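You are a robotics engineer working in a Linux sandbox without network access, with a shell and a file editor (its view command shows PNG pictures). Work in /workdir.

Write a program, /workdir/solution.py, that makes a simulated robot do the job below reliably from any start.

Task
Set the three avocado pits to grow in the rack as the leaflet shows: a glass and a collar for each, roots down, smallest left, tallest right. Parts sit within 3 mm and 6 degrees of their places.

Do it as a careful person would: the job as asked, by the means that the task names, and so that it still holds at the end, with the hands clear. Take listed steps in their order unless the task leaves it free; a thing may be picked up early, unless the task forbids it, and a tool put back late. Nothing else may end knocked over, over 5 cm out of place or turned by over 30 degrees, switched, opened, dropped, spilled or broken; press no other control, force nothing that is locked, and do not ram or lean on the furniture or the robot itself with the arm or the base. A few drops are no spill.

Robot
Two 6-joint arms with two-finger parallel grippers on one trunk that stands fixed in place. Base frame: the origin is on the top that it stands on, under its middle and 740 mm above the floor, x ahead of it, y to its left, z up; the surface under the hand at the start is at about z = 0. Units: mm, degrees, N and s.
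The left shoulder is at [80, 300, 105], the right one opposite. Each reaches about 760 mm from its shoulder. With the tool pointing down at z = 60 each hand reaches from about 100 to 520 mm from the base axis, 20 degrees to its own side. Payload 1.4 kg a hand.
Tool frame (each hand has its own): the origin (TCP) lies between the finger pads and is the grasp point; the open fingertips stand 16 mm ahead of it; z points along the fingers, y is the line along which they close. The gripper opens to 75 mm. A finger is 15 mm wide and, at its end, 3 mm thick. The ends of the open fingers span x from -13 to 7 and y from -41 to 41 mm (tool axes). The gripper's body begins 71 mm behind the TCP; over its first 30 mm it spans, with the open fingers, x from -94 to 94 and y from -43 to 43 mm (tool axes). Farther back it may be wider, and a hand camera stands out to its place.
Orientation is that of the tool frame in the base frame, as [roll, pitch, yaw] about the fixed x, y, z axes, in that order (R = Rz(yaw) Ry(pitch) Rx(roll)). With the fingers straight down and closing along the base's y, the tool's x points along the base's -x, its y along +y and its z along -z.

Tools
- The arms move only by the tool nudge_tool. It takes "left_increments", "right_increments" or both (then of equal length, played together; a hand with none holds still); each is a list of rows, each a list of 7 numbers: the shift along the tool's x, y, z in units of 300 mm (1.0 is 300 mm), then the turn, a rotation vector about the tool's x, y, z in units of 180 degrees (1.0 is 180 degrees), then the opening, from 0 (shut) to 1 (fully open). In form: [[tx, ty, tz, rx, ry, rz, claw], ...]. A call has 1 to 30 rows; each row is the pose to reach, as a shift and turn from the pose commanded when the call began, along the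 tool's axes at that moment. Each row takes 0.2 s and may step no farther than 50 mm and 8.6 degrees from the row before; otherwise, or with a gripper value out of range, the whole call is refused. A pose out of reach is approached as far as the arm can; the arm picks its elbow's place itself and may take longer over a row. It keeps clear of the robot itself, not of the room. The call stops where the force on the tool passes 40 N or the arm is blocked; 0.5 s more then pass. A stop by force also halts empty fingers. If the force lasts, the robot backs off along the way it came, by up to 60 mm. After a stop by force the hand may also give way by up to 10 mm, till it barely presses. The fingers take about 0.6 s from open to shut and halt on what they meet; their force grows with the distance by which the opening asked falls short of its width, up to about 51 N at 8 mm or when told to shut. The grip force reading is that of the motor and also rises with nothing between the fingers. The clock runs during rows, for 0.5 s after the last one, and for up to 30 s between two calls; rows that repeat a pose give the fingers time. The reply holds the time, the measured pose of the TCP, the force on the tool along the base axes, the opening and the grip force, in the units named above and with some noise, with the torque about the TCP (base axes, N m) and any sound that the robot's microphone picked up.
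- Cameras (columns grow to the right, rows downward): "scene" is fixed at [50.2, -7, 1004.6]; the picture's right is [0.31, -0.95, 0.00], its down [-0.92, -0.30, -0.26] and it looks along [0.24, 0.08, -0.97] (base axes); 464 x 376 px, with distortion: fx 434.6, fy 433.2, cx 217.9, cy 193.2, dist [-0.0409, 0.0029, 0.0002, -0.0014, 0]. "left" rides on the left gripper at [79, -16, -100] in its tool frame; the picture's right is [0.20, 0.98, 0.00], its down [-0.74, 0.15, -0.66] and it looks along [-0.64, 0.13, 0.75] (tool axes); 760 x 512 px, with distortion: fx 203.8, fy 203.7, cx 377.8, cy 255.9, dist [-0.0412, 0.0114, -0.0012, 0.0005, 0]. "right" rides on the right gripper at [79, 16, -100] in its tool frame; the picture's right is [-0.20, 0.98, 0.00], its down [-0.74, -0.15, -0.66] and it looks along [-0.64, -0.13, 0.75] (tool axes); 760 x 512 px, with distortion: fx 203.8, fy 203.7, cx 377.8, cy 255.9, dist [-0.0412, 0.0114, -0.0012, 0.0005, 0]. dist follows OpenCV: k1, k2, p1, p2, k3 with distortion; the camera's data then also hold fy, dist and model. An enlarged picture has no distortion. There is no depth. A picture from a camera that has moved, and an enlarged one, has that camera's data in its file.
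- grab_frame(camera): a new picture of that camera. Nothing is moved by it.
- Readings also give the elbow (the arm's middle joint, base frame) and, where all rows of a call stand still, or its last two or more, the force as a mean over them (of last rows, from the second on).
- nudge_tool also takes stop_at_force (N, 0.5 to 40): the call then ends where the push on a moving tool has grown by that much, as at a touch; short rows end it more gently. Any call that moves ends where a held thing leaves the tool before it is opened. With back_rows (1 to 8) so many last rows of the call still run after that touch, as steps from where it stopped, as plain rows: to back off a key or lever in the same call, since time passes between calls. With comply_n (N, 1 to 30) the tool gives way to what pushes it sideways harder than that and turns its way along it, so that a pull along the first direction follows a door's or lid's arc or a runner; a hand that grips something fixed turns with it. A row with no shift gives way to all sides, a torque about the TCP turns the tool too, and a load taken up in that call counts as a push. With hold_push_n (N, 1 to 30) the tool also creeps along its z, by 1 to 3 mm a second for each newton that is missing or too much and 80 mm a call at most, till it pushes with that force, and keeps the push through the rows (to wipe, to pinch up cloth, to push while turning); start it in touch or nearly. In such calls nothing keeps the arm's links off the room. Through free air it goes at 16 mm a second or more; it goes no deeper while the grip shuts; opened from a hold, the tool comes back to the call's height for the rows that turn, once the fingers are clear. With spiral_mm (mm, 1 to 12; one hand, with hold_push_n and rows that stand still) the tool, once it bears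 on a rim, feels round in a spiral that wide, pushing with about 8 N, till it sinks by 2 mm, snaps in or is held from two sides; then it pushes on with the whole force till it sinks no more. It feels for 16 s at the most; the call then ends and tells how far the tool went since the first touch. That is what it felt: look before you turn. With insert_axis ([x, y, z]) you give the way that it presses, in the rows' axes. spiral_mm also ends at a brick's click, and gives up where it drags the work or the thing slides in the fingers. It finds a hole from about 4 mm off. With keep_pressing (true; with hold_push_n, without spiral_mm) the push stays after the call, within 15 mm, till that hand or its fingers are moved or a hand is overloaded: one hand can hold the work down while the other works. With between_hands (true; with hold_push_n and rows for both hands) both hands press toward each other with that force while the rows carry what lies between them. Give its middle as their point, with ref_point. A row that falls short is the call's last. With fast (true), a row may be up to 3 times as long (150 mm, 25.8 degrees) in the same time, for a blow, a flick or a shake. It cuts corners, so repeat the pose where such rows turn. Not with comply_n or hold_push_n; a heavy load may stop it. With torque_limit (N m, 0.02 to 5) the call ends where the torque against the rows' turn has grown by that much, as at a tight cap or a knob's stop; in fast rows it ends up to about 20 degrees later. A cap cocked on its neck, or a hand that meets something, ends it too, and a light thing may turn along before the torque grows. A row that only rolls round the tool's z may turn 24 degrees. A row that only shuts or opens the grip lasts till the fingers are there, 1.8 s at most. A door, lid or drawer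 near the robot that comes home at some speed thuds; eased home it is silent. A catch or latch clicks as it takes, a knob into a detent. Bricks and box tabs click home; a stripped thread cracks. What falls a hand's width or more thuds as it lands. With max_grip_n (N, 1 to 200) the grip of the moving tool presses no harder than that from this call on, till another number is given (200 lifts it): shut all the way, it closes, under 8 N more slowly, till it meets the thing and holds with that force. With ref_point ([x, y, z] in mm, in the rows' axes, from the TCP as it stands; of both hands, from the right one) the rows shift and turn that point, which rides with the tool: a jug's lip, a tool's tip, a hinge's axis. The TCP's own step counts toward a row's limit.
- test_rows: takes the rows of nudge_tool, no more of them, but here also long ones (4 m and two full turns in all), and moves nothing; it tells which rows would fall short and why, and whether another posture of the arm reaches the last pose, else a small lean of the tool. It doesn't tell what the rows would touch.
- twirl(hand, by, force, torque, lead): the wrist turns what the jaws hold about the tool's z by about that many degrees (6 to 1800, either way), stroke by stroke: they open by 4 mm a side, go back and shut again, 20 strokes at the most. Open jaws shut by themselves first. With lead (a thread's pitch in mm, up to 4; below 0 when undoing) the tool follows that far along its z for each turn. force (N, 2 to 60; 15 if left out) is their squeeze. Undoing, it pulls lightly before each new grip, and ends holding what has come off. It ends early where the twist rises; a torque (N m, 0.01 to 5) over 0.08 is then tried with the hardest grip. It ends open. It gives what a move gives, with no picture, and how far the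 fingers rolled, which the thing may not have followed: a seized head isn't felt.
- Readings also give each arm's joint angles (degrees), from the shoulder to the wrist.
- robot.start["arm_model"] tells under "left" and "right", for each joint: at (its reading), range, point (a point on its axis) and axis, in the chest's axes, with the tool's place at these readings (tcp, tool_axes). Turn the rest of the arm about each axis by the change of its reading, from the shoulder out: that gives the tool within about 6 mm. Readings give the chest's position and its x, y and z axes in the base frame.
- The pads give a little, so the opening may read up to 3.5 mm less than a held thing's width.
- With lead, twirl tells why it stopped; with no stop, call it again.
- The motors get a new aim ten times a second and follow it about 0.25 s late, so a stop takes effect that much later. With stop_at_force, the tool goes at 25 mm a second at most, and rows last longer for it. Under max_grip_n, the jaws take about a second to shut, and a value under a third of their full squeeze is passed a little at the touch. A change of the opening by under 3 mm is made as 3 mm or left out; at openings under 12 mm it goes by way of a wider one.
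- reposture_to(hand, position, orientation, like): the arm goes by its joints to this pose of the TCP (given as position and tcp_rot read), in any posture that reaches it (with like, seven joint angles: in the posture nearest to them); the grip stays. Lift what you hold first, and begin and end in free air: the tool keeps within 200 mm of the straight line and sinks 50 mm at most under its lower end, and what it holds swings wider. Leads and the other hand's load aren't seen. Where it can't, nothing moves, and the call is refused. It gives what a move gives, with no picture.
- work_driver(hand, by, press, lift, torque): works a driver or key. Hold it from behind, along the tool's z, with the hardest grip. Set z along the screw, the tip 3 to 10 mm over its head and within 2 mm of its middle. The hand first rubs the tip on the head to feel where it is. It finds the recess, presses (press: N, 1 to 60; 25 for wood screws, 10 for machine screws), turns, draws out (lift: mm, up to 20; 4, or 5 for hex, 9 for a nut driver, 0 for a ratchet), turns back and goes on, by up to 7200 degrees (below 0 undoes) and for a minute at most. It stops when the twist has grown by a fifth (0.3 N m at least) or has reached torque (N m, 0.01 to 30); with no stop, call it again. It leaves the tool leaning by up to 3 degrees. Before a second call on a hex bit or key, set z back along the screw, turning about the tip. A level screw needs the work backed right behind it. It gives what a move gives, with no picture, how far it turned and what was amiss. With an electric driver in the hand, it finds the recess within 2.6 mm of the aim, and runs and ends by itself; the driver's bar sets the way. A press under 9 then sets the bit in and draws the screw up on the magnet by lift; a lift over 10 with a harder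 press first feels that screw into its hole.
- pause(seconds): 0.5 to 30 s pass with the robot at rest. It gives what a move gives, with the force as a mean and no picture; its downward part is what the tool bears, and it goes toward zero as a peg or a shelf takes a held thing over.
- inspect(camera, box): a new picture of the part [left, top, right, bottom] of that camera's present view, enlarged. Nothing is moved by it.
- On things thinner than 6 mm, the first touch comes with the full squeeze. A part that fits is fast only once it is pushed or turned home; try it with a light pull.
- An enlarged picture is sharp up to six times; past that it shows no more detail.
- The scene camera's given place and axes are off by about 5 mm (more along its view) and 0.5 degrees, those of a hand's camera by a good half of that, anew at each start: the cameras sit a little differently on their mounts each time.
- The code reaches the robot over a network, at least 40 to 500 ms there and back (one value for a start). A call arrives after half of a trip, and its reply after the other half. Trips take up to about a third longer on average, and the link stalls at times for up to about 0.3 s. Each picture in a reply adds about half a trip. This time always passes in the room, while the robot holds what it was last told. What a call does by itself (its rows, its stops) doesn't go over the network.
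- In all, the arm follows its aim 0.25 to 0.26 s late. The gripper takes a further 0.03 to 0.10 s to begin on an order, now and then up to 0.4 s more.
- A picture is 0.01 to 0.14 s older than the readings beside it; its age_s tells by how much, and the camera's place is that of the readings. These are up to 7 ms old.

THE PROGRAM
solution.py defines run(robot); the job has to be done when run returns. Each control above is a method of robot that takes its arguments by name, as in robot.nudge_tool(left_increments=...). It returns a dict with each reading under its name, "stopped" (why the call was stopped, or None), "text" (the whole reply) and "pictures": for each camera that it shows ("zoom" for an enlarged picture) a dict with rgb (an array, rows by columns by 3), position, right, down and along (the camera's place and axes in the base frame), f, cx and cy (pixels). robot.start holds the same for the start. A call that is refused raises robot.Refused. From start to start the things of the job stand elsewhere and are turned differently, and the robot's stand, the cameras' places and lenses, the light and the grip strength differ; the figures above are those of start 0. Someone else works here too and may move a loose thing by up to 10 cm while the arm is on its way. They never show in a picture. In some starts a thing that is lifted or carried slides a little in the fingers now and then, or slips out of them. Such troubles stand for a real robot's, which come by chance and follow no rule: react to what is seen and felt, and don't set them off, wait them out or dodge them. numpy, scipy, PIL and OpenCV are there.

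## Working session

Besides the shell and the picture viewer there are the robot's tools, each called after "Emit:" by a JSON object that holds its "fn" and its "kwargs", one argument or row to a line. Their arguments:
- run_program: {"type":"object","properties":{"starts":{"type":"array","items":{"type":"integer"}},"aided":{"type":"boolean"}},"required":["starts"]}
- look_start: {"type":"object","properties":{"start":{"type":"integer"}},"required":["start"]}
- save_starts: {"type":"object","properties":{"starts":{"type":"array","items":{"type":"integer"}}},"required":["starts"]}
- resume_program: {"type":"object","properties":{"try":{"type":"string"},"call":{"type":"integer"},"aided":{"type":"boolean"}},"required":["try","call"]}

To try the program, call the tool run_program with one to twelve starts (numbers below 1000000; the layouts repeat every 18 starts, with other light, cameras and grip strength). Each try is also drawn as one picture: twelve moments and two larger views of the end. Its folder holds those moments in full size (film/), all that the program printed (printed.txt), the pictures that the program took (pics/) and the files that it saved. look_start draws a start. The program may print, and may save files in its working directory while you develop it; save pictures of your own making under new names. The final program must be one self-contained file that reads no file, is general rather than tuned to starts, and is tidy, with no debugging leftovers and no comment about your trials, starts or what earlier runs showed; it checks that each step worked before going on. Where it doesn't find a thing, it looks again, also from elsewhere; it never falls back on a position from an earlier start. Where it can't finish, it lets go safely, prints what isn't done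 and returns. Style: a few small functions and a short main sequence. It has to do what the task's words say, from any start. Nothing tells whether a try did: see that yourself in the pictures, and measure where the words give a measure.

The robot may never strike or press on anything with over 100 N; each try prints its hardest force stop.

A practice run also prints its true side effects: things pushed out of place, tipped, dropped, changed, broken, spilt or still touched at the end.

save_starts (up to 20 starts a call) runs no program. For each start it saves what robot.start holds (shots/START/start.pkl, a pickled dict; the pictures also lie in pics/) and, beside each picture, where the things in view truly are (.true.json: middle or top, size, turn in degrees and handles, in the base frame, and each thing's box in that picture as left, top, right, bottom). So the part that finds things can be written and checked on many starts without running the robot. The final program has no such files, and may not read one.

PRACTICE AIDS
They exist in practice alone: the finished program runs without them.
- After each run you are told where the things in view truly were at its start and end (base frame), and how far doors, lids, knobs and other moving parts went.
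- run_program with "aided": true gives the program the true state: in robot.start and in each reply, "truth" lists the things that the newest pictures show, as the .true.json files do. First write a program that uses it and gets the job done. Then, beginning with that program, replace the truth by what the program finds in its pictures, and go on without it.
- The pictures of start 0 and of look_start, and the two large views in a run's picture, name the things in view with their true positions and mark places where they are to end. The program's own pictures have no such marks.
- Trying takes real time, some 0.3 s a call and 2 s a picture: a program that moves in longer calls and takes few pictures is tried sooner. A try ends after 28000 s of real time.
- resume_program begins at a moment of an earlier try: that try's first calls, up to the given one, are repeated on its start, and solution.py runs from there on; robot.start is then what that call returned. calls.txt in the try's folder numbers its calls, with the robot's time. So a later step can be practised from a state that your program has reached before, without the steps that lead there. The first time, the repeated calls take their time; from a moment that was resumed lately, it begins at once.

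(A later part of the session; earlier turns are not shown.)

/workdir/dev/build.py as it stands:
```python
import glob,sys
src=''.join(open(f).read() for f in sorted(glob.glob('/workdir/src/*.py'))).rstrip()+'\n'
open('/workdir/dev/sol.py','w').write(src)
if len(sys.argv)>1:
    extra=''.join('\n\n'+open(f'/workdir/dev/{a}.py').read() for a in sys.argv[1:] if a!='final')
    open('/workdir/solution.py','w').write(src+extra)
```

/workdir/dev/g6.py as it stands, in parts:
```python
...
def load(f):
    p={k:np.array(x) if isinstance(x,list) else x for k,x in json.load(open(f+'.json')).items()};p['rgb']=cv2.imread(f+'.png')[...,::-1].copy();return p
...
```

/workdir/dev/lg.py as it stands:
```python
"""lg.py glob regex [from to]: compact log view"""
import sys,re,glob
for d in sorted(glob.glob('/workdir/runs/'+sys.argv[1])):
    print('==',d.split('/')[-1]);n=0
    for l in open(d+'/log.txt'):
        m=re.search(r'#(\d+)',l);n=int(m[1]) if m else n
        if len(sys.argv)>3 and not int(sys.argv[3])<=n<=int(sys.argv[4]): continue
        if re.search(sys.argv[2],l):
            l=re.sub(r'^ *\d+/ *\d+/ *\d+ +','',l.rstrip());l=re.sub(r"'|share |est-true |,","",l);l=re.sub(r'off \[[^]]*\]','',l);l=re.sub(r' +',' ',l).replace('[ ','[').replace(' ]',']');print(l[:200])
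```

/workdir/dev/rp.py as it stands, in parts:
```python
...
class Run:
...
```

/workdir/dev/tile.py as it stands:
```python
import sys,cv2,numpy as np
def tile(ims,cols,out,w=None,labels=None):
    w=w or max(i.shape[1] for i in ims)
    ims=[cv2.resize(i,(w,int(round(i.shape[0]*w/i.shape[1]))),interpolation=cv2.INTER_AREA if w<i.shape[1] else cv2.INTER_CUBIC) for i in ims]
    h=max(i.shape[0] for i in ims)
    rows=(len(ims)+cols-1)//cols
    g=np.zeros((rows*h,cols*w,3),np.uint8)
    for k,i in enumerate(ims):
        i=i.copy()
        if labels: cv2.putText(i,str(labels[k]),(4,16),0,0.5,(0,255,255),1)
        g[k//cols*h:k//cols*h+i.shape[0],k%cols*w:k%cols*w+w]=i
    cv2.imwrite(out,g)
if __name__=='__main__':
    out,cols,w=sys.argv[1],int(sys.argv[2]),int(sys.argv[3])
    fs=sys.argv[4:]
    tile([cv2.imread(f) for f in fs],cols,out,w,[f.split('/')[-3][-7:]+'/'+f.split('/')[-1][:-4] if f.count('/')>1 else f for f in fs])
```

```bash
cd /workdir/dev && python3 lg.py '033_start12' '.' 925 956 | cut -c1-190; echo; python3 lg.py '033_start17' 'SETBACK|DROP|IDENT|PICK|CHECK|stopped|sound' | cut -c1-150 | head -50
```

```text
== 033_start12
#925 l follow 2 at [268.3 -151.4 26.5] err [0.5 -1.8 1.5] F [-1.3 2. 0.9] gap 50.4
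#926 l follow 2 at [267.6 -150.1 25.] err [-0.3 0.3 -0.8] F [0.5 -0.6 0.6] gap 50.4
#927 l set_fingers 5 at [267.6 -150.2 24.7] err [0. -0.1 -0.2] F [0.9 -0.3 -0.3] gap 34.0 {max_grip_n: 15}
#928 l follow 6 at [268. -149.8 85.6] err [0.4 0.4 0.9] F [-0.2 0.5 -0.1] gap 33.8
#929 l leafy pit8 [1.00] n 112 [1.4 5.5 1.6] tilt 88.3/90
#930 s leafy pit8 [0.00] n 0 [1.4 5.5 1.6] tilt 88.3/90
#931 l follow 22 at [253.5 57.3 242.7] err [1.5 1.4 -0.6] F [0.4 -0.2 0.2] gap 33.8
#932 r follow 18 at [238.6 -54.2 239.3] err [-0.5 -2.9 -1.5] F [0.9 0.3 -0.2] gap 50.2
#933 l rack [0.71 0.71 0.72] n 33 [0.6 5.7 0.1] tilt 0.1/0
#934 r rack [0.99] n 195 [0.6 5.7 0.1] tilt 0.1/0
#935 s rack [1.00] n 155 [0.6 5.7 0.1] tilt 0.1/0
#936 l collar4 [1.00] n 50 [0.2 5.4 0.1] tilt 0.2/0
#936 l leafy pit8 [1.00] n 113 [0.5 5.3 0.3] tilt 0.2/3
#937 r collar4 [0.99] n 94 [0.3 5.4 0.] tilt 0.2/0
#937 r leafy pit8 [0.97] n 116 [0.2 5.6 0.5] tilt 2.0/3
#938 s collar4 [0.99] n 83 [0.3 5.3 0.] tilt 0.2/0
#938 s leafy pit8 [0.70 0.67 0.62] n 54 [0.5 5. 0.7] tilt 2.3/3
#939 l follow 3 at [249.2 55.8 219.6] err [-2.7 -0.9 -1.3] F [0.8 -0.4 0.3] gap 33.8
#940 l follow 2 at [251.2 56.3 220.] err [0.3 -0.2 -0.6] F [-0.5 -0.1 -1.7] gap 33.8
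#941 l collar4 [1.00] n 84 [0.3 5.3 0.] tilt 0.2/0
#941 l leafy pit8 [1.00] n 113 [0.6 4.8 0.2] tilt 0.3/0
#942 r collar4 [1.00] n 93 [0.3 5.3 0.] tilt 0.2/0
#942 r leafy pit8 [0.97] n 118 [0.4 5.1 0.3] tilt 0.2/0
#943 s collar4 [1.00] n 67 [0.3 5.3 0.] tilt 0.2/0
#943 s leafy pit8 [0.63 0.65 0.66] n 51 [0.5 4.9 0.4] tilt 0.2/0
#944 l follow 2 at [251.9 56.4 218.] err [0.2 -0.3 2.1] F [-1.1 -0.4 0.5] gap 33.8
#945 l follow 2 at [251.5 57.1 216.4] err [-0.2 0.5 -0.2] F [0.4 -0.8 0.6] gap 33.8
#946 l lower 18 at [251.4 54. 147.4] err [-0.6 -2.8 -0.4] F [-0.5 0.3 2.] gap 33.8 {stop_at_force: 18}
#947 l collar4 [0.97] n 43 [0.3 5.3 0.] tilt 0.2/0
#947 l leafy pit8 [0.98] n 58 [-0. 4. -0.3] tilt 0.3/0
#948 r collar4 [1.00] n 68 [0.3 5.3 0.] tilt 0.2/0
#948 r leafy pit8 [0.91] n 90 [-0. 4.1 -0.1] tilt 0.4/0
#949 s collar4 [0.98] n 54 [0.3 5.3 0.] tilt 0.1/0
#949 s leafy pit8 [0.91] n 33 [0. 4.3 -0.2] tilt 0.5/0
#950 l follow 2 at [252.3 56.3 142.2] err [0.8 -0.1 0.2] F [0.9 -0.1 -0.4] gap 33.8
#951 l follow 2 at [251.8 56.5 142.] err [0. 0.1 0.1] F [-0.1 -0.8 0.6] gap 33.8
#952 l follow 4 at [252.8 55.9 138.4] err [1.2 -0.4 3.1] F [-0.6 0.8 1.9] gap 33.8
#953 l follow 2 at [252.5 55.6 138.4] err [0.9 -0.7 1.5] F [0.2 0.2 2.8] gap 33.8
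#954 {stopped: stopped in row 2 (left hand): the force on the tool passed its limit at 140 N (the readings are from after the stop); the commanded pose is now the measured one heard: crash s
#954 l set_fingers 5 at [269.8 40.3 217.9] err [15.8 -13.3 80.7] F [-0.7 -0.1 0.] gap 50.0
#955 {stops so far: 1 the hardest at 140 N}
#955 l follow 5 at [256.9 92.9 230.3] err [0.7 -0.7 -1.5] F [0.8 0.4 -0.1] gap 50.0
#956 l collar4 [0.00 0.00 0.00] n 36 [-68.7 38.3 0.] tilt 0.1/0
#956 l leafy pit8 [0.00 0.00 0.00] n 73 [-105.8 274.3 122.2] tilt 0.1/90

== 033_start17
IDENT #7 [290. -18.] 2 [552.] rack tilt 0
IDENT #24 [242. -222.] 24 [154. 31. -42.] split pit tilt 90
IDENT #26 [158. -216.] 24 [161. 64.] budding pit tilt 90
IDENT #28 [356. -258.] 24 [240.] leafy pit tilt 90
IDENT #30 [164. 186.] 1 [170.] collar tilt 0
IDENT #31 [140. 42.] 1 [116.] collar tilt 0
IDENT #33 [296. 294.] 1 [115.] collar tilt 0
IDENT #35 [392. 78.] 1 [178.] glass tilt 0
IDENT #37 [416. 258.] 1 [338.] glass tilt 0
IDENT #39 [416. 48.] 1 [0.] rejected glass
IDENT #41 [326. 216.] 1 [131.] glass tilt 0
PICK #59 left glass lean 40 [325. 214. -0.]
DROP #89 glass from [326.4 78.8 131.] [([420.0 109.0 20.0] 90)]
SETBACK #89 the left arm fell short: dropped
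SETBACK #89 the glass isnt in the fingers
IDENT #101 [398. 135.] 16 [301.] glass tilt 91
PICK #111 left glass lean 40 [395.8 70.6 0.]
DROP #135 glass from [278.4 56.3 112.1] [([423.0 14.0 20.0] 90) ([420.0 109.0 20.0] 90)]
SETBACK #135 the left arm fell short: dropped
SETBACK #135 the glass isnt in the fingers
IDENT #147 [377. 46.5] 5 [258.] glass tilt 91
PICK #159 left glass lean 40 [413. 260.1 -0.2]
CHECK #197 glass True [0.3 0. -0.] [-2.6 6.4 -0.] tilt 0.2/0
PICK #208 left glass lean 110 [372.1 122.7 20.4]
CHECK #264 glass True [0.8 0.2 0.3] [-1.8 6.6 0.2] tilt 0.3/0
PICK #268 right glass lean 110 [380.4 42.8 20.2]
CHECK #325 glass True [-0. -0.1 -0.2] [-0.2 6.6 -0.2] tilt 0.3/0
PICK #330 left collar lean 16 [291.3 293.4 -0.1]
CHECK #367 collar True [0. -0.3 0.2] [-3.2 6.8 0.2] tilt 0.2/0
PICK #368 right collar lean 24 [137.1 40. 0.]
CHECK #404 collar True [0.6 -0.3 0.1] [-2.1 6.6 -0.] tilt 0.3/0
PICK #411 right collar lean 40 [158.1 182.9 -0.]
CHECK #453 collar True [0.2 -0.4 0.3] [-0.7 6.3 0.1] tilt 0.1/0
PICK #466 right split pit lean 75 [246.5 -219.1 17.8]
DROP #484 split pit from [363.1 -141.6 167.5] [([448.0 -110.0 24.0] 118)]
SETBACK #484 the right arm fell short: dropped
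SETBACK #484 the split pit isnt in the fingers
IDENT #496 [356. -252.] 70 [147. 189. 235.] leafy pit tilt 90
IDENT #498 [452. -114.] 72 [126. 46.] split pit tilt 106
IDENT #500 [152. -222.] 72 [150.] budding pit tilt 90
PICK #501 right split pit lean -90 [449.4 -108.2 19.1]
PICK #528 left split pit lean 75 [252.3 194.2 17.7]
CHECK #570 split pit True [-0. -0.2 0.1] [-2.7 6.2 -0.1] tilt 1.7/1
SETBACK #574 the collar isnt where it was
IDENT #585 [333.6 723.5] 19 [-80.] rejected collar
IDENT #586 [195.6 621.5] 11 [-35.] rejected collar
IDENT #588 [356. -180.9] 15 [-142.] rejected collar
IDENT #590 [289.6 -98.8] 1 [-340.] rejected collar
IDENT #597 [185.5 601.6] 5 [-41.] rejected collar
```

```bash
cd /workdir/dev && grep -n "heard" ../runs/033_start17/log.txt | cut -c1-200; grep -n "heard" ../runs/033_start12/log.txt | grep -o '#.*' | cut -c1-400 | grep 954; python3 lg.py '033_start17' 'collar|follow|fingers|lower|rack|\{' 501 574 | cut -c1-130 | tail -62
```

```text
107: 137/ 34/  86    #85 {'heard': 'thud'}
171: 198/ 46/ 138    #131 {'heard': 'thud'}
699: 729/138/ 550    #480 {'heard': 'thud'}
821: 983/236/ 733    #565 {'heard': 'crash'}
#954 {'stopped': 'stopped in row 2 (left hand): the force on the tool passed its limit at 140 N (the readings are from after the stop); the commanded pose is now the measured one', 'heard': 'crash', 'stops so far': '1, the hardest at 140 N', 'stopped in row 2 (left hand)': 'the force on the tool passed its limit at 140 N (the readings are from after the stop); the commanded pose is now the measure
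#511 r follow 2 at [443.9 -117.4 32.3] err [-1.2 -0.7 -1.6] F [1.1 0. 0.5] gap 51.0
#512 r follow 2 at [446.3 -114. 28.7] err [0.1 0.4 0.4] F [0.6 -0.1 0.] gap 51.0
#513 r set_fingers 5 at [446.9 -113.5 28.5] err [0.7 0.5 -0.2] F [-0.8 0.4 -0.1] gap 34.2 {max_grip_n: 15}
#514 r follow 6 at [446.1 -113.9 86.1] err [-0.8 -0.3 -2.3] F [1.2 0.4 -1.4] gap 34.2
#517 r follow 17 at [253.8 183.2 98.7] err [0.1 -0.9 0.5] F [1. 3.9 0.2] gap 34.2
#520 r lower 18 at [253. 184.3 30.8] err [-0.7 0.1 1.7] F [0.1 0.2 -0.2] gap 34.2 {stop_at_force: 18}
#521 r set_fingers 5 at [253.7 185.1 31.] err [0.7 0.8 0.2] F [-0.9 -2.4 -0.9] gap 50.2
#522 r follow 6 at [253.9 176.4 99.4] err [-0.2 1.1 -0.7] F [-1. -1.6 0.6] gap 50.2
#523 s rack [0.97] n 106 [-2. 6.3 -0.2] tilt 0.1/0
#523 s collar3 [0.95] n 37 [-3. 6.9 0.2] tilt 0.2/0
#523 s collar4 [0.00] n 0 [-2. 6.7 0.] tilt 0.3/0
#523 s collar5 [0.00] n 0 [-0.3 6.3 0.] tilt 0.1/0
#527 s collar4 [0.00] n 0 [-1.9 6.2 0.] tilt 0.3/0
#528 s collar5 [0.00] n 0 [-0.2 5.9 0.] tilt 0.1/0
STEP #528 6 rack [285. -22.1] -84.9
#529 r follow 16 at [421.3 -80.7 326.] err [1.6 -0.2 -1.8] F [-0.7 -0.1 -2.7] gap 50.2
#530 r follow 15 at [316.2 -295.3 476.] err [-0.4 -1. -1.3] F [-0.3 0.2 0.8] gap 50.2
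#531 l follow 17 at [275.7 210.9 89.4] err [-2.7 4.1 2.1] F [-0.1 0.2 0.5] gap 50.0
#532 s rack [0.98] n 188 [-1.9 5.8 -0.2] tilt 0.2/0
#532 s collar3 [0.93] n 112 [-2.9 6.5 0.2] tilt 0.2/0
#532 s collar4 [0.93] n 115 [-1.9 6.2 0.] tilt 0.3/0
#532 s collar5 [0.94] n 113 [-0.2 5.8 0.] tilt 0.1/0
#536 l follow 4 at [269.5 202.3 57.7] err [0. -0.3 -0.9] F [-0.7 0.7 1.1] gap 50.0
#538 l follow 3 at [262.3 196. 31.7] err [0.3 -1.5 0.6] F [-1.4 1.1 0.] gap 50.0
#539 l follow 2 at [262.4 196.4 30.6] err [0.1 -0.6 -0.7] F [-0.7 -0.2 0.] gap 50.0
#540 l follow 2 at [259.9 196.7 24.9] err [-0.7 0.3 -0.5] F [1.8 0. 0.3] gap 50.0
#541 l set_fingers 5 at [260.4 196.5 25.] err [0.5 -0.2 0.1] F [-0.6 1. 0.1] gap 34.8 {max_grip_n: 15}
#542 l follow 6 at [259.7 196.1 82.3] err [-0.6 -0.4 -2.6] F [0.5 0.7 -0.6] gap 34.8
#545 l follow 20 at [276.3 63.6 209.3] err [-0.2 1.1 0.7] F [-1.5 0.3 -1.6] gap 34.8
#546 r follow 12 at [250.5 -115. 251.7] err [0.8 -1.3 1.8] F [0.9 -0.4 0.9] gap 50.2
#547 l rack [0.00] n 0 [-1.8 5.8 -0.2] tilt 0.2/0
#548 r rack [0.99] n 150 [-1.8 5.8 -0.2] tilt 0.1/0
#549 s rack [1.00] n 199 [-1.9 5.8 -0.2] tilt 0.2/0
#550 l collar3 [1.00] n 85 [-2.8 6.4 0.2] tilt 0.2/0
#551 r collar3 [0.98] n 97 [-2.8 6.4 0.2] tilt 0.2/0
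#552 s collar3 [1.00] n 73 [-2.9 6.4 0.2] tilt 0.2/0
#553 l follow 3 at [277. 63.1 186.6] err [0.8 -0.3 -0.1] F [-0.7 0.2 0.2] gap 34.8
#554 l collar3 [1.00] n 80 [-2.9 6.4 0.2] tilt 0.2/0
#555 r collar3 [0.98] n 95 [-2.9 6.5 0.2] tilt 0.2/0
#556 s collar3 [1.00] n 58 [-2.9 6.4 0.2] tilt 0.2/0
#557 l follow 2 at [277.3 62.8 182.] err [1.2 -0.4 0.4] F [0.9 0. 0.3] gap 34.8
#558 l follow 2 at [276.6 62.9 181.1] err [0.2 -0.3 -0.7] F [0.5 -0.8 0.8] gap 34.8
#559 l lower 9 at [275.5 64.3 149.8] err [-0.5 1.1 1.2] F [-0.5 -1.1 0.5] gap 34.8 {stop_at_force: 18}
#560 l collar3 [1.00] n 40 [-2.9 6.4 0.2] tilt 0.2/0
#561 r collar3 [0.98] n 72 [-2.9 6.4 0.2] tilt 0.2/0
#562 s collar3 [1.00] n 31 [-3. 6.5 0.2] tilt 0.2/0
#563 l follow 2 at [276.1 62.7 141.8] err [0. -0.5 -0.9] F [-0.2 0.2 -0.1] gap 34.8
#564 l follow 3 at [276.8 62.2 139.1] err [0.7 -1. 2.9] F [-0.3 -0.3 1.9] gap 34.8
#565 {heard: crash}
#565 l follow 2 at [276.2 62.4 139.2] err [0.2 -0.8 1.5] F [-2.6 0.4 -1.2] gap 34.8
#566 l set_fingers 5 at [275.6 62.4 137.4] err [-0.6 0. -1.8] F [0.7 0.3 0.4] gap 49.8
#567 l follow 6 at [262. 114.1 164.1] err [0.4 0. -2.2] F [0.5 0.2 -0.7] gap 49.8
#568 l collar3 [1.00] n 43 [-2.6 6.7 0.2] tilt 0.2/0
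#569 r collar3 [0.95] n 76 [-1.9 6.4 0.3] tilt 0.3/0
#570 s collar3 [0.94] n 59 [-3.1 6.5 -0.1] tilt 0.4/0
#571 s rack [1.00] n 171 [-1.5 5.9 -0.2] tilt 0.2/0
#571 s collar4 [0.94] n 112 [-1.2 5.9 0.] tilt 0.5/0
#571 s collar5 [0.16 0.16 0.30] n 100 [4.3 -71.6 0.3] tilt 0.4/0
#572 l collar5 [0.00] n 0 [4.5 -72. -0.1] tilt 0.3/0
#573 r collar5 [0.11 0.09 0.16] n 108 [4.5 -72. -0.1] tilt 0.3/0
#574 s collar5 [0.07 0.11 0.11] n 112 [4.5 -72. -0.1] tilt 0.3/0
SETBACK #574 the collar isnt where it was
```

```bash
cd /workdir/dev; grep -l "crash" ../runs/*/log.txt; for f in $(grep -l "crash" ../runs/*/log.txt | grep -v 033); do echo $f; grep -m1 -B5 -A1 "crash" $f | cut -c1-170; done; ls ../runs/033_start17/st | head -3; ls ../runs/033_start17/st | wc -l; sed -n 1,40p hooks.py | cut -c1-170; cat v1.py
```

```text
../runs/022_start14/log.txt
../runs/023_start14/log.txt
../runs/033_start12/log.txt
../runs/033_start17/log.txt
../runs/022_start14/log.txt
 406/ 64/ 288    #215 r collar3 share ['0.97'] n 44 off [-0.8  0.5 -0.5 -0.2 -0.7  0.3] est-true [ 2.7 -2.   1. ] tilt 0.2/1
 407/ 64/ 288    #216 s rack share ['0.95'] n 40 off [-0.1 -0.1  0.   0.  -0.1 -0.1] est-true [ 2.1 -2.4 -0. ] tilt 0.1/0
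 407/ 64/ 288    #216 s collar3 share ['0.00'] n 0 off [0. 0. 0. 0. 0. 0.] est-true [ 2.7 -2.   1. ] tilt 0.2/1
 409/ 64/ 291   #217 l glide 2 at [273.2  84.5 131.5] err [-0.1  0.5 -0.4] F [ 2.  -1.  -0.1] gap 52.3 
 410/ 64/ 292   #218 l glide 2 at [273.2  84.1 132. ] err [-0.1  0.1  0.2] F [-1.3  0.2 -0.7] gap 52.3 
 414/ 64/ 294    #219 {'stopped': 'stopped in row 4 (left hand): the force on the tool passed its limit at 94 N (the readings are from after the stop); the commanded pose
 414/ 64/ 294   #219 l put_in 4 at [268.3  73.3 124.4] err [ -4.8 -10.7   6.4] F [-0.6 -0.1 -0.8] gap 38.2 {'stop_at_force': 18}
../runs/023_start14/log.txt
 253/  1/ 318 TRIAL 10 [-0.5 -0.1 -0. ]
 255/  1/ 319   #21 l run 3 at [273.5  82.7 120.5] err [ 0.8 -1.1  2.5] F [-0.4  0.3  6.2] gap 52.0 {'stop_at_force': 18}
 257/  1/ 320   #22 l glide 2 at [273.   85.  129.6] err [-0.4  1.1 -2.4] F [ 0.2 -0.5 -1.6] gap 52.0 
 257/  1/ 320 TRIAL 11 [0.3 0.1 0. ]
 259/  1/ 321   #23 l run 3 at [273.4  83.6 120.4] err [-0.1 -0.4  2.4] F [-0.2 -0.5  4.9] gap 52.0 {'stop_at_force': 18}
 262/  1/ 323    #24 {'stopped': 'stopped in row 2 (left hand): the held thing left the tool; the commanded pose is now the measured one', 'heard': 'crash, thud', 'stoppe
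 262/  1/ 323   #24 l glide 2 at [273.7  84.1 130.3] err [ 0.4  0.2 -1.7] F [ 1.6 -1.   1.1] gap 35.0 
003.pkl
004.pkl
005.pkl
980
# ---- development hooks
import pickle as _pk, time as _time, os as _os, traceback as _tb, sys as _sys
np.set_printoptions(precision=1, suppress=True, linewidth=170)
_LOG = open('log.txt', 'w'); _N = [0]; _TRUTH = {}; _T0 = _time.time(); _CELL = []; _SIM = [0]
_os.makedirs('ov', exist_ok=True); _os.makedirs('st', exist_ok=True)
def log(*a): print('%4.0f/%3.0f/%4.0f' % (_time.time() - _T0, _time.process_time(), _SIM[0]), *a, file=_LOG, flush=True)
def _state(cell):
    names = {id(t): i for i, t in enumerate(_all(cell) + cell.arms)}
    return dict(e=cell.estimate.errors.copy(), c=cell.estimate.covariance.astype(np.float32), extent=cell.extent, placed={k: cell.parts.index(p) for k, p in cell.placed.i
                things=[(t.local, t.freedom, names.get(id(t.carrier))) for t in _all(cell)],
                arms=[(a.reading, a.joints, a.felt_gap, a.gap, names.get(id(a.held))) for a in cell.arms])
def _all(cell): return [cell.scene, cell.arms[0].camera, cell.arms[1].camera, cell.rack, cell.leaflet] + cell.parts
class _Robot:
    def __init__(s, r):
        s.r = r; s.start = r.start; s.Refused = r.Refused; s.truth = r.start.get('truth')
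        _pk.dump(r.start, open('st/start.pkl', 'wb'))
    def __getattr__(s, name):
        def call(**kw):
            reply = getattr(s.r, name)(**kw); _N[0] += 1
            if reply.get('time_s'): _SIM[0] = reply['time_s']
            if reply.get('pictures'):
                s.truth = reply.get('truth')
                data = dict(list(reply['pictures'].values())[0]); data.pop('rgb')
                _pk.dump(dict(state=_state(_CELL[0]), data=data, cam=kw['camera'], truth=s.truth), open('st/%03d.pkl' % _N[0], 'wb'))
            else:
                odd = {k: v for k, v in reply.items() if v is not None and 'joints allow' not in k and not k.startswith(('left_', 'right_', 'chest', 'text', 'time_s', 'pi
                if odd: log('   #%d' % _N[0], odd)
            return reply
        return call
_Cell = Cell
def Cell(robot):
    _CELL.append(_Cell(_Robot(robot))); return _CELL[0]
_send = send
def send(cell, arm, readings, **o):
    r = _send(cell, arm, readings, **o)
    log('  #%d' % _N[0], arm.name[0], _sys._getframe(2).f_code.co_name, len(readings), 'at', arm.pose()[:3, 3], 'err', (arm.reading - readings[-1])[:3, 3], 'F', arm.force
    return r
_fit = fit_outline; _FITS = []
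def fit_outline(picture, shape, pose, prior, hidden):
    f = _fit(picture, shape, pose, prior, hidden); _FITS.append((f, pose, hidden)); return f
"""v1.py RUN n n [RUN n ...]"""
from rp import *
ims=[];L=[]
for a in sys.argv[1:]:
    if '_' in a: R=Run(a);continue
    n=int(a)
    if n in R.files:
        g=glob.glob(R.d+'/ov/%03d_*.jpg'%n)
        ims.append(cv2.imread(g[0] if g else R.files[n]));L.append('%s %d %s'%(R.d[-2:],n,R.rec(n)['cam']))
if os.path.exists('/workdir/view/a.png'): os.remove('/workdir/view/a.png')
tile(ims,min(3,len(ims)),'/workdir/view/a.png',w=600,labels=L)
```

```bash
cd /workdir/dev; python3 - <<'E'
import pickle,numpy as np,glob
np.set_printoptions(precision=1,suppress=True)
for r,n in (('033_start17',562),('033_start12',949),('022_start14',216)):
    seen={}
    for k in range(n-20,n+1):
        try: d=pickle.load(open(f'/workdir/runs/{r}/st/{k:03d}.pkl','rb'))
        except Exception: continue
        for t in d['truth']:
            if any(x in t['name'] for x in ('rack','glass','collar')) and t['centre'][2]>40: seen[(t['name'],tuple(np.round(np.array(t['centre'][:2])/30)))]=t
    print(r)
    for t in seen.values(): print('  ',{k:v for k,v in t.items() if k in('name','centre','tilt','yaw','turn','id','turned')})
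print(t)
E
python3 v1.py 033_start17 548 549 562 570 571 573
```

```text
033_start17
   {'name': 'sprouting rack', 'centre': [287.0, -28.0, 41.0], 'yaw': -86.0, 'tilt': 0}
   {'name': 'tall glass', 'centre': [292.0, -106.0, 65.0], 'yaw': -1.0, 'tilt': 0}
   {'name': 'pit collar', 'centre': [287.0, -29.0, 113.0], 'yaw': 138.0, 'tilt': 0}
   {'name': 'tall glass', 'centre': [287.0, -29.0, 65.0], 'yaw': 137.0, 'tilt': 0}
   {'name': 'pit collar', 'centre': [292.0, -106.0, 113.0], 'yaw': -109.0, 'tilt': 0}
   {'name': 'tall glass', 'centre': [281.0, 49.0, 65.0], 'yaw': 159.0, 'tilt': 0}
   {'name': 'pit collar', 'centre': [281.0, 49.0, 113.0], 'yaw': -99.0, 'tilt': 0}
033_start12
   {'name': 'sprouting rack', 'centre': [328.0, 22.0, 41.0], 'yaw': 163.0, 'tilt': 0}
   {'name': 'tall glass', 'centre': [253.0, 44.0, 65.0], 'yaw': -116.0, 'tilt': 0}
   {'name': 'pit collar', 'centre': [253.0, 45.0, 113.0], 'yaw': -152.0, 'tilt': 0}
   {'name': 'tall glass', 'centre': [328.0, 23.0, 65.0], 'yaw': 10.0, 'tilt': 0}
   {'name': 'pit collar', 'centre': [403.0, -1.0, 113.0], 'yaw': 27.0, 'tilt': 0}
   {'name': 'tall glass', 'centre': [403.0, -1.0, 65.0], 'yaw': -163.0, 'tilt': 0}
   {'name': 'pit collar', 'centre': [329.0, 23.0, 113.0], 'yaw': -114.0, 'tilt': 0}
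022_start14
   {'name': 'sprouting rack', 'centre': [289.0, 7.0, 41.0], 'yaw': -78.0, 'tilt': 0}
   {'name': 'tall glass', 'centre': [289.0, 6.0, 65.0], 'yaw': -93.0, 'tilt': 0}
   {'name': 'tall glass', 'centre': [305.0, -68.0, 65.0], 'yaw': -154.0, 'tilt': 0}
   {'name': 'tall glass', 'centre': [273.0, 83.0, 65.0], 'yaw': -138.0, 'tilt': 0}
   {'name': 'pit collar', 'centre': [363.0, 309.0, 71.0], 'yaw': -89.0, 'tilt': 0}
   {'name': 'pit collar', 'centre': [272.0, 83.0, 129.0], 'yaw': 173.0, 'tilt': 1}
{'name': 'pit collar', 'centre': [272.0, 83.0, 129.0], 'size': [54.0, 54.0, 24.0], 'yaw': 173.0, 'tilt': 1, 'foot_top_z': [117.0, 141.0]}
```

View /workdir/view/a.png

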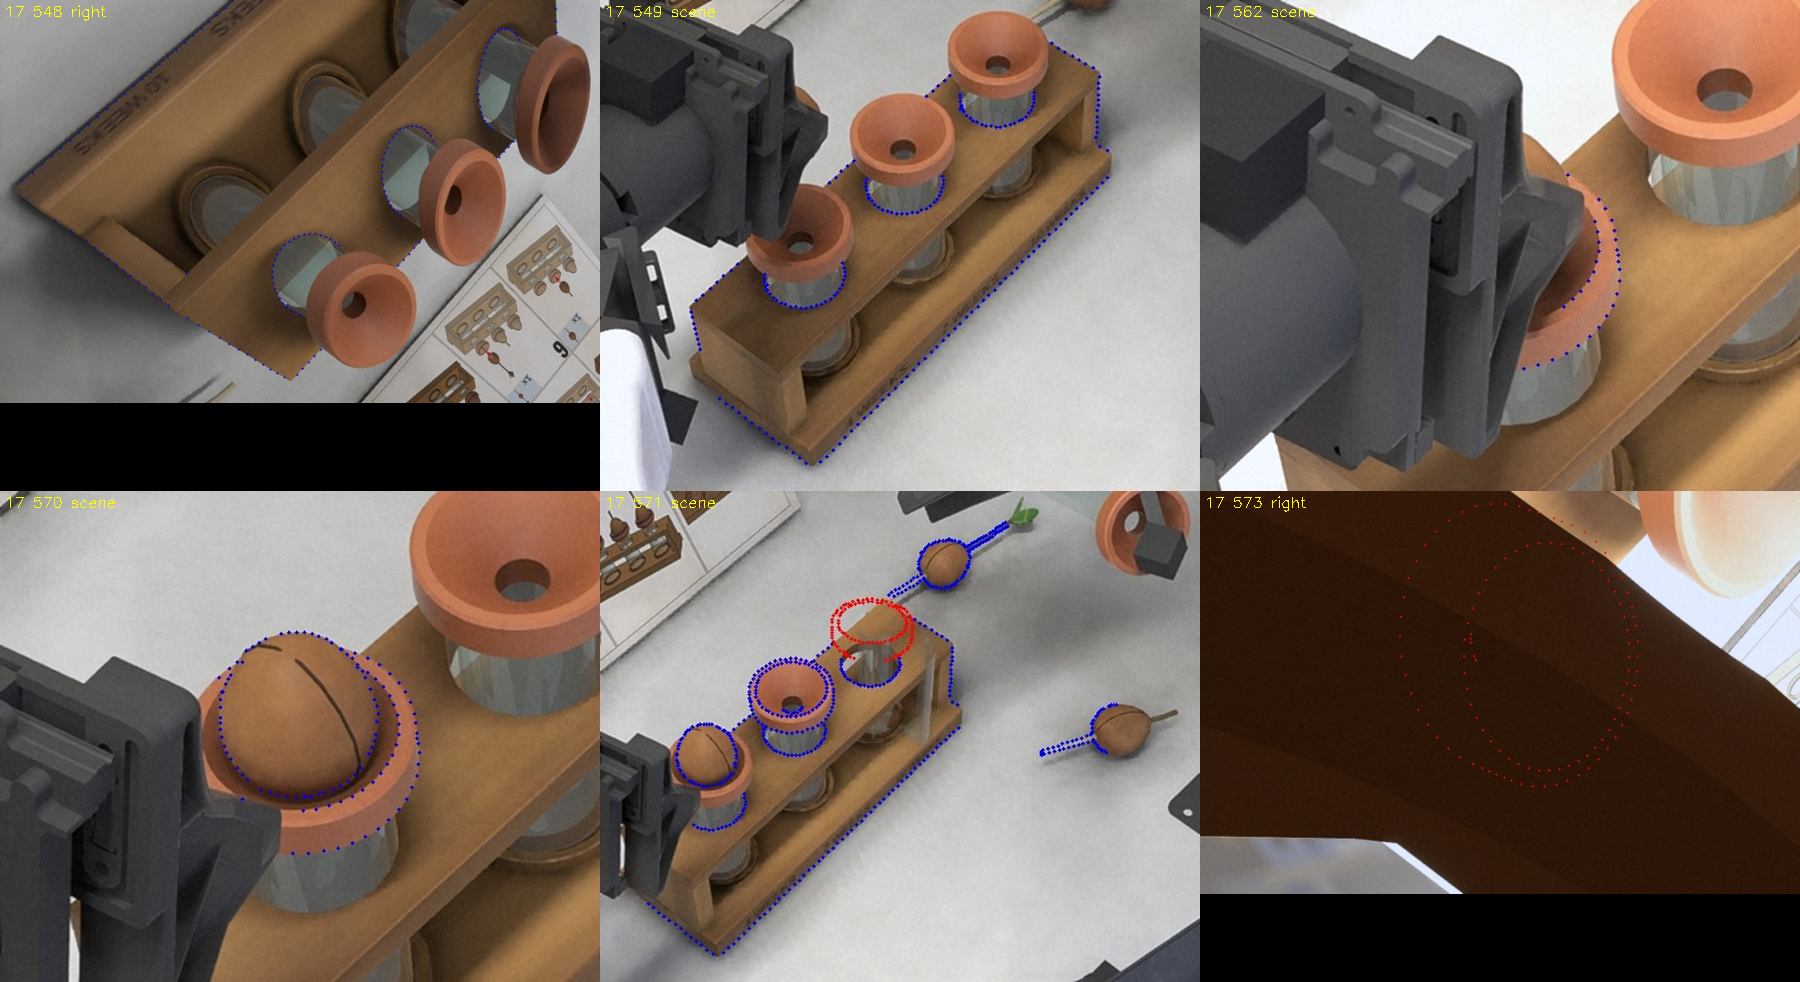

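```bash
cd /workdir/dev; python3 lg.py '033_start11' 'SETBACK|DROP|IDENT|PICK|CHECK|MEET' 60 400| cut -c1-130 | head -14;  python3 lg.py '033_start11' 'follow|fingers|lower|SETBACK' 200 400| cut -c1-140 | grep -B12 -A14 -m1 "passed its limit"
```

```text
== 033_start11
CHECK #90 glass True [-0.4 -0.4 0.1] [3.9 3.5 0.3] tilt 0.2/0
PICK #100 left glass lean 40 [307.7 253.1 0.1]
CHECK #139 glass True [-0. 0. -0.2] [4. 2.3 -0.1] tilt 0.4/0
PICK #148 left glass lean 40 [404. 196.6 0.1]
DROP #169 glass from [252.3 28. 188.7] [([322.0 -20.0 20.0] 90)]
SETBACK #169 the left arm fell short: dropped
SETBACK #169 the glass isnt in the fingers
IDENT #181 [308.4 37.5] 9 [269.] glass tilt 90
PICK #187 right glass lean 55 [314.8 27.6 20.]
PICK #215 right glass lean 30 [369.2 -130.6 0.]
SETBACK #233 the right arm fell short: stopped in row 5 (right hand): the held thing left the tool; the commanded pose is now the 
SETBACK #233 the glass isnt in the fingers
IDENT #245 [275. -79.5] 3 [295.] glass tilt 90
SETBACK #233 the right arm fell short: stopped in row 5 (right hand): the held thing left the tool; the commanded pose is now the measured o
SETBACK #233 the glass isnt in the fingers
#234 r set_fingers 5 at [368.6 -131. 143.7] err [-0.3 0.2 -0.1] F [0.8 -0.4 0.4] gap 74.9
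#235 r follow 15 at [317.7 -293.8 474.6] err [-0.9 -0.1 -0.7] F [0. -0.1 -1.7] gap 74.9
#236 l follow 18 at [332.5 67.8 331.4] err [1.1 2.3 0.3] F [-1.9 0.6 -3.3] gap 74.7
#237 r follow 13 at [379.4 -128. 205.1] err [2.7 -0.6 0.3] F [-1.3 -0.8 -1.3] gap 74.9
#252 l follow 18 at [313.4 299.9 475.7] err [-1.8 -4.7 -1.4] F [0.3 -0.4 -0.2] gap 74.7
#253 r follow 23 at [267.6 -86.8 84.4] err [-1.7 0.2 0.9] F [0.6 0.7 0.2] gap 54.7
#263 r follow 4 at [279.7 -87.6 61.7] err [-2.6 1.5 4.8] F [-6.9 -6.4 19.7] gap 54.4
#264 r follow 2 at [280.3 -87.4 58.2] err [-1.3 1.3 -0.2] F [-9.1 -7.5 24.8] gap 54.2
#265 r follow 2 at [280.6 -87.9 58.1] err [-1.2 0.7 0.8] F [-12.3 -10.1 30.6] gap 53.8
#268 r follow 4 at [279.2 -86.4 61.2] err [-16.2 8.4 30.6] F [-1.9 -6.4 13.5] gap 54.5
SETBACK #268 the right arm fell short: stopped in row 2 (right hand): the force on the tool passed its limit at 55 N (the readings are from 
#269 r follow 4 at [278.5 -87.8 85.8] err [-0.8 -1.2 -5.1] F [-0.2 0.1 -0.5] gap 54.7
#270 r follow 4 at [278.6 -88. 115.6] err [0.1 -0.1 0.1] F [0.3 0.8 -0.8] gap 54.7
#271 r follow 4 at [278.3 -88.2 145.9] err [-0.3 -0.2 0.5] F [-0.1 0.9 -0.3] gap 54.7
#272 r follow 27 at [317.7 -292.9 476.4] err [-1. 0.8 0.6] F [0.1 1.5 0.9] gap 54.7
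#276 r follow 27 at [271.3 -85.5 85.] err [1.7 1.5 1.5] F [-0.4 -0.4 -0.2] gap 54.7
#286 r follow 4 at [279. -87.5 60.9] err [-3.6 1.5 4.3] F [-9.4 -6.3 20.] gap 54.4
#287 r follow 2 at [279.3 -87.7 58.8] err [-2.3 0.9 0.9] F [-10. -10. 29.7] gap 54.0
#288 r follow 2 at [279.4 -86.5 61.5] err [-2.2 2.1 4.2] F [-4. -9.2 15.9] gap 54.4
SETBACK #288 the right arm fell short: stopped in row 2 (right hand): the force on the tool passed its limit at 41 N (the readings are from 
#289 r follow 4 at [279. -87.7 86.5] err [-0.4 -1.1 -5.] F [0. -0.6 -0.7] gap 54.7
#290 r follow 4 at [278. -87.3 116.1] err [-1. 0.4 -0.5] F [-0.5 -0.9 -1.] gap 54.7
#291 r follow 4 at [278.2 -86.5 145.9] err [0.2 0.8 -0.1] F [0.3 0.9 -1.] gap 54.7
#292 r follow 27 at [318.4 -295.9 478.4] err [-0.2 -2.3 2.4] F [-1.3 -0.9 -1.6] gap 54.7
#296 r follow 27 at [269.3 -85.2 83.2] err [-0.2 1.4 -0.3] F [0. -1.4 -0.6] gap 54.7
```

```bash
cd /workdir/dev && python3 build.py && sed -n 1,40p rp.py | cut -c1-200; python3 lg.py '033_start11' '.' 245 268 | cut -c1-130 | grep -v "pit\|collar" ; python3 - <<'E'
from rp import *
R=Run('033_start11')
print(sorted(R.files)[-1], [k for k in R.files if 260<k<270])
E
python3 v1.py 033_start11 254 261 262 266 267 268 ; ls ../runs/033_start11/film
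```

```text
"""Load recorded pictures and states of a run."""
import pickle,glob,os,sys,json
import sol
from sol import *
from tile import tile
np.set_printoptions(precision=2,suppress=True,linewidth=170)
def allof(cell): return [cell.scene, cell.arms[0].camera, cell.arms[1].camera, cell.rack, cell.leaflet] + cell.parts
class Run:
    def __init__(s,d):
        s.d='/workdir/runs/'+d;s.start=pickle.load(open(s.d+'/st/start.pkl','rb'));s.cell=Cell(s)
        s.ns=sorted(int(os.path.basename(f)[:-4]) for f in glob.glob(s.d+'/st/*[0-9].pkl'))
        s.files=dict(zip(s.ns,sorted(glob.glob(s.d+'/pics/*.png'),key=lambda f:int(os.path.basename(f).split('_')[0]))[len(glob.glob(s.d+'/pics/000_*.png')) or 1:]))
    def rec(s,n): return pickle.load(open(s.d+'/st/%s.pkl'%(n if isinstance(n,str) else '%03d'%n),'rb'))
    def restore(s,n):
        r=s.rec(n);st=r['state'];c=s.cell;A=allof(c)+c.arms
        if len(st['e'])==len(c.estimate.errors): c.estimate.errors,c.estimate.covariance=st['e'],st['c'].astype(float)
        if 'extent' in st: c.extent=st['extent']
        if 'heading' in st: c.heading,c.placed=st['heading'],{k:c.parts[i] for k,i in st['placed'].items()}
        for t,(l,f,k) in zip(A,st['things']): t.local,t.freedom,t.carrier=l,f,None if k is None else A[k]
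        for p in c.parts[6:]:
            if p.local is not None and int(s.d.split('/')[-1][:3])<18: p.local=p.local@slide(Z,-3.5)
        for a,v in zip(c.arms,st['arms']): a.reading,a.joints,a.felt_gap,a.gap=v[:4];a.held=None if v[4] is None else A[v[4]]
        return r
    def picture(s,n):
        r=s.rec(n);d=dict(r['data']);d['rgb']=cv2.imread(s.files[n])[...,::-1]
        return Picture(d,[c for c in allof(s.cell) if c.name==r['cam']][0])
== 033_start11
#245 l glass0 [0.98] n 220 [2.2 2.7 0.] tilt 89.9/90
#245 r glass0 [0.90] n 131 [2.3 2.9 0.1] tilt 89.9/90
IDENT #245 [275. -79.5] 3 [295.] glass tilt 90
#246 s rack [0.99] n 258 [3.3 3.7 0.2] tilt 0.1/0
#246 s glass0 [0.94] n 35 [2.4 2.8 0.1] tilt 89.9/90
STEP #251 2 rack [260.3 60.6] -158.7
PICK #251 right glass lean 65 [352.3 -123.2 20.1]
#252 l follow 18 at [313.4 299.9 475.7] err [-1.8 -4.7 -1.4] F [0.3 -0.4 -0.2] gap 74.7
#253 r follow 23 at [267.6 -86.8 84.4] err [-1.7 0.2 0.9] F [0.6 0.7 0.2] gap 54.7
#254 s rack [1.00] n 99 [3.3 3.7 0.2] tilt 0.1/0
#254 s glass0 [0.00] n 0 [2.6 2.8 0.2] tilt 89.9/90
#255 r glass0 [0.92] n 213 [2.5 2.8 0.2] tilt 89.9/90
#256 s glass0 [0.00] n 0 [2.5 2.8 0.2] tilt 89.9/90
#261 r glass0 [0.91] n 216 [2.5 2.9 0.3] tilt 89.9/90
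#263 r follow 4 at [279.7 -87.6 61.7] err [-2.6 1.5 4.8] F [-6.9 -6.4 19.7] gap 54.4
#264 r follow 2 at [280.3 -87.4 58.2] err [-1.3 1.3 -0.2] F [-9.1 -7.5 24.8] gap 54.2
#265 r follow 2 at [280.6 -87.9 58.1] err [-1.2 0.7 0.8] F [-12.3 -10.1 30.6] gap 53.8
#266 r glass0 [0.92] n 213 [2.7 -0.7 0.] tilt 90.1/90
#268 {stopped: stopped in row 2 (right hand): the force on the tool passed its limit at 55 N (the readings are from after the stop
#268 r follow 4 at [279.2 -86.4 61.2] err [-16.2 8.4 30.6] F [-1.9 -6.4 13.5] gap 54.5
SETBACK #268 the right arm fell short: stopped in row 2 (right hand): the force on the tool passed its limit at 55 N (the readings
365 [261, 262, 266, 267]
00_0s.png
01_22s.png
02_49s.png
03_70s.png
04_95s.png
05_124s.png
06_155s.png
07_189s.png
08_250s.png
09_291s.png
10_401s.png
11_486s.png
```

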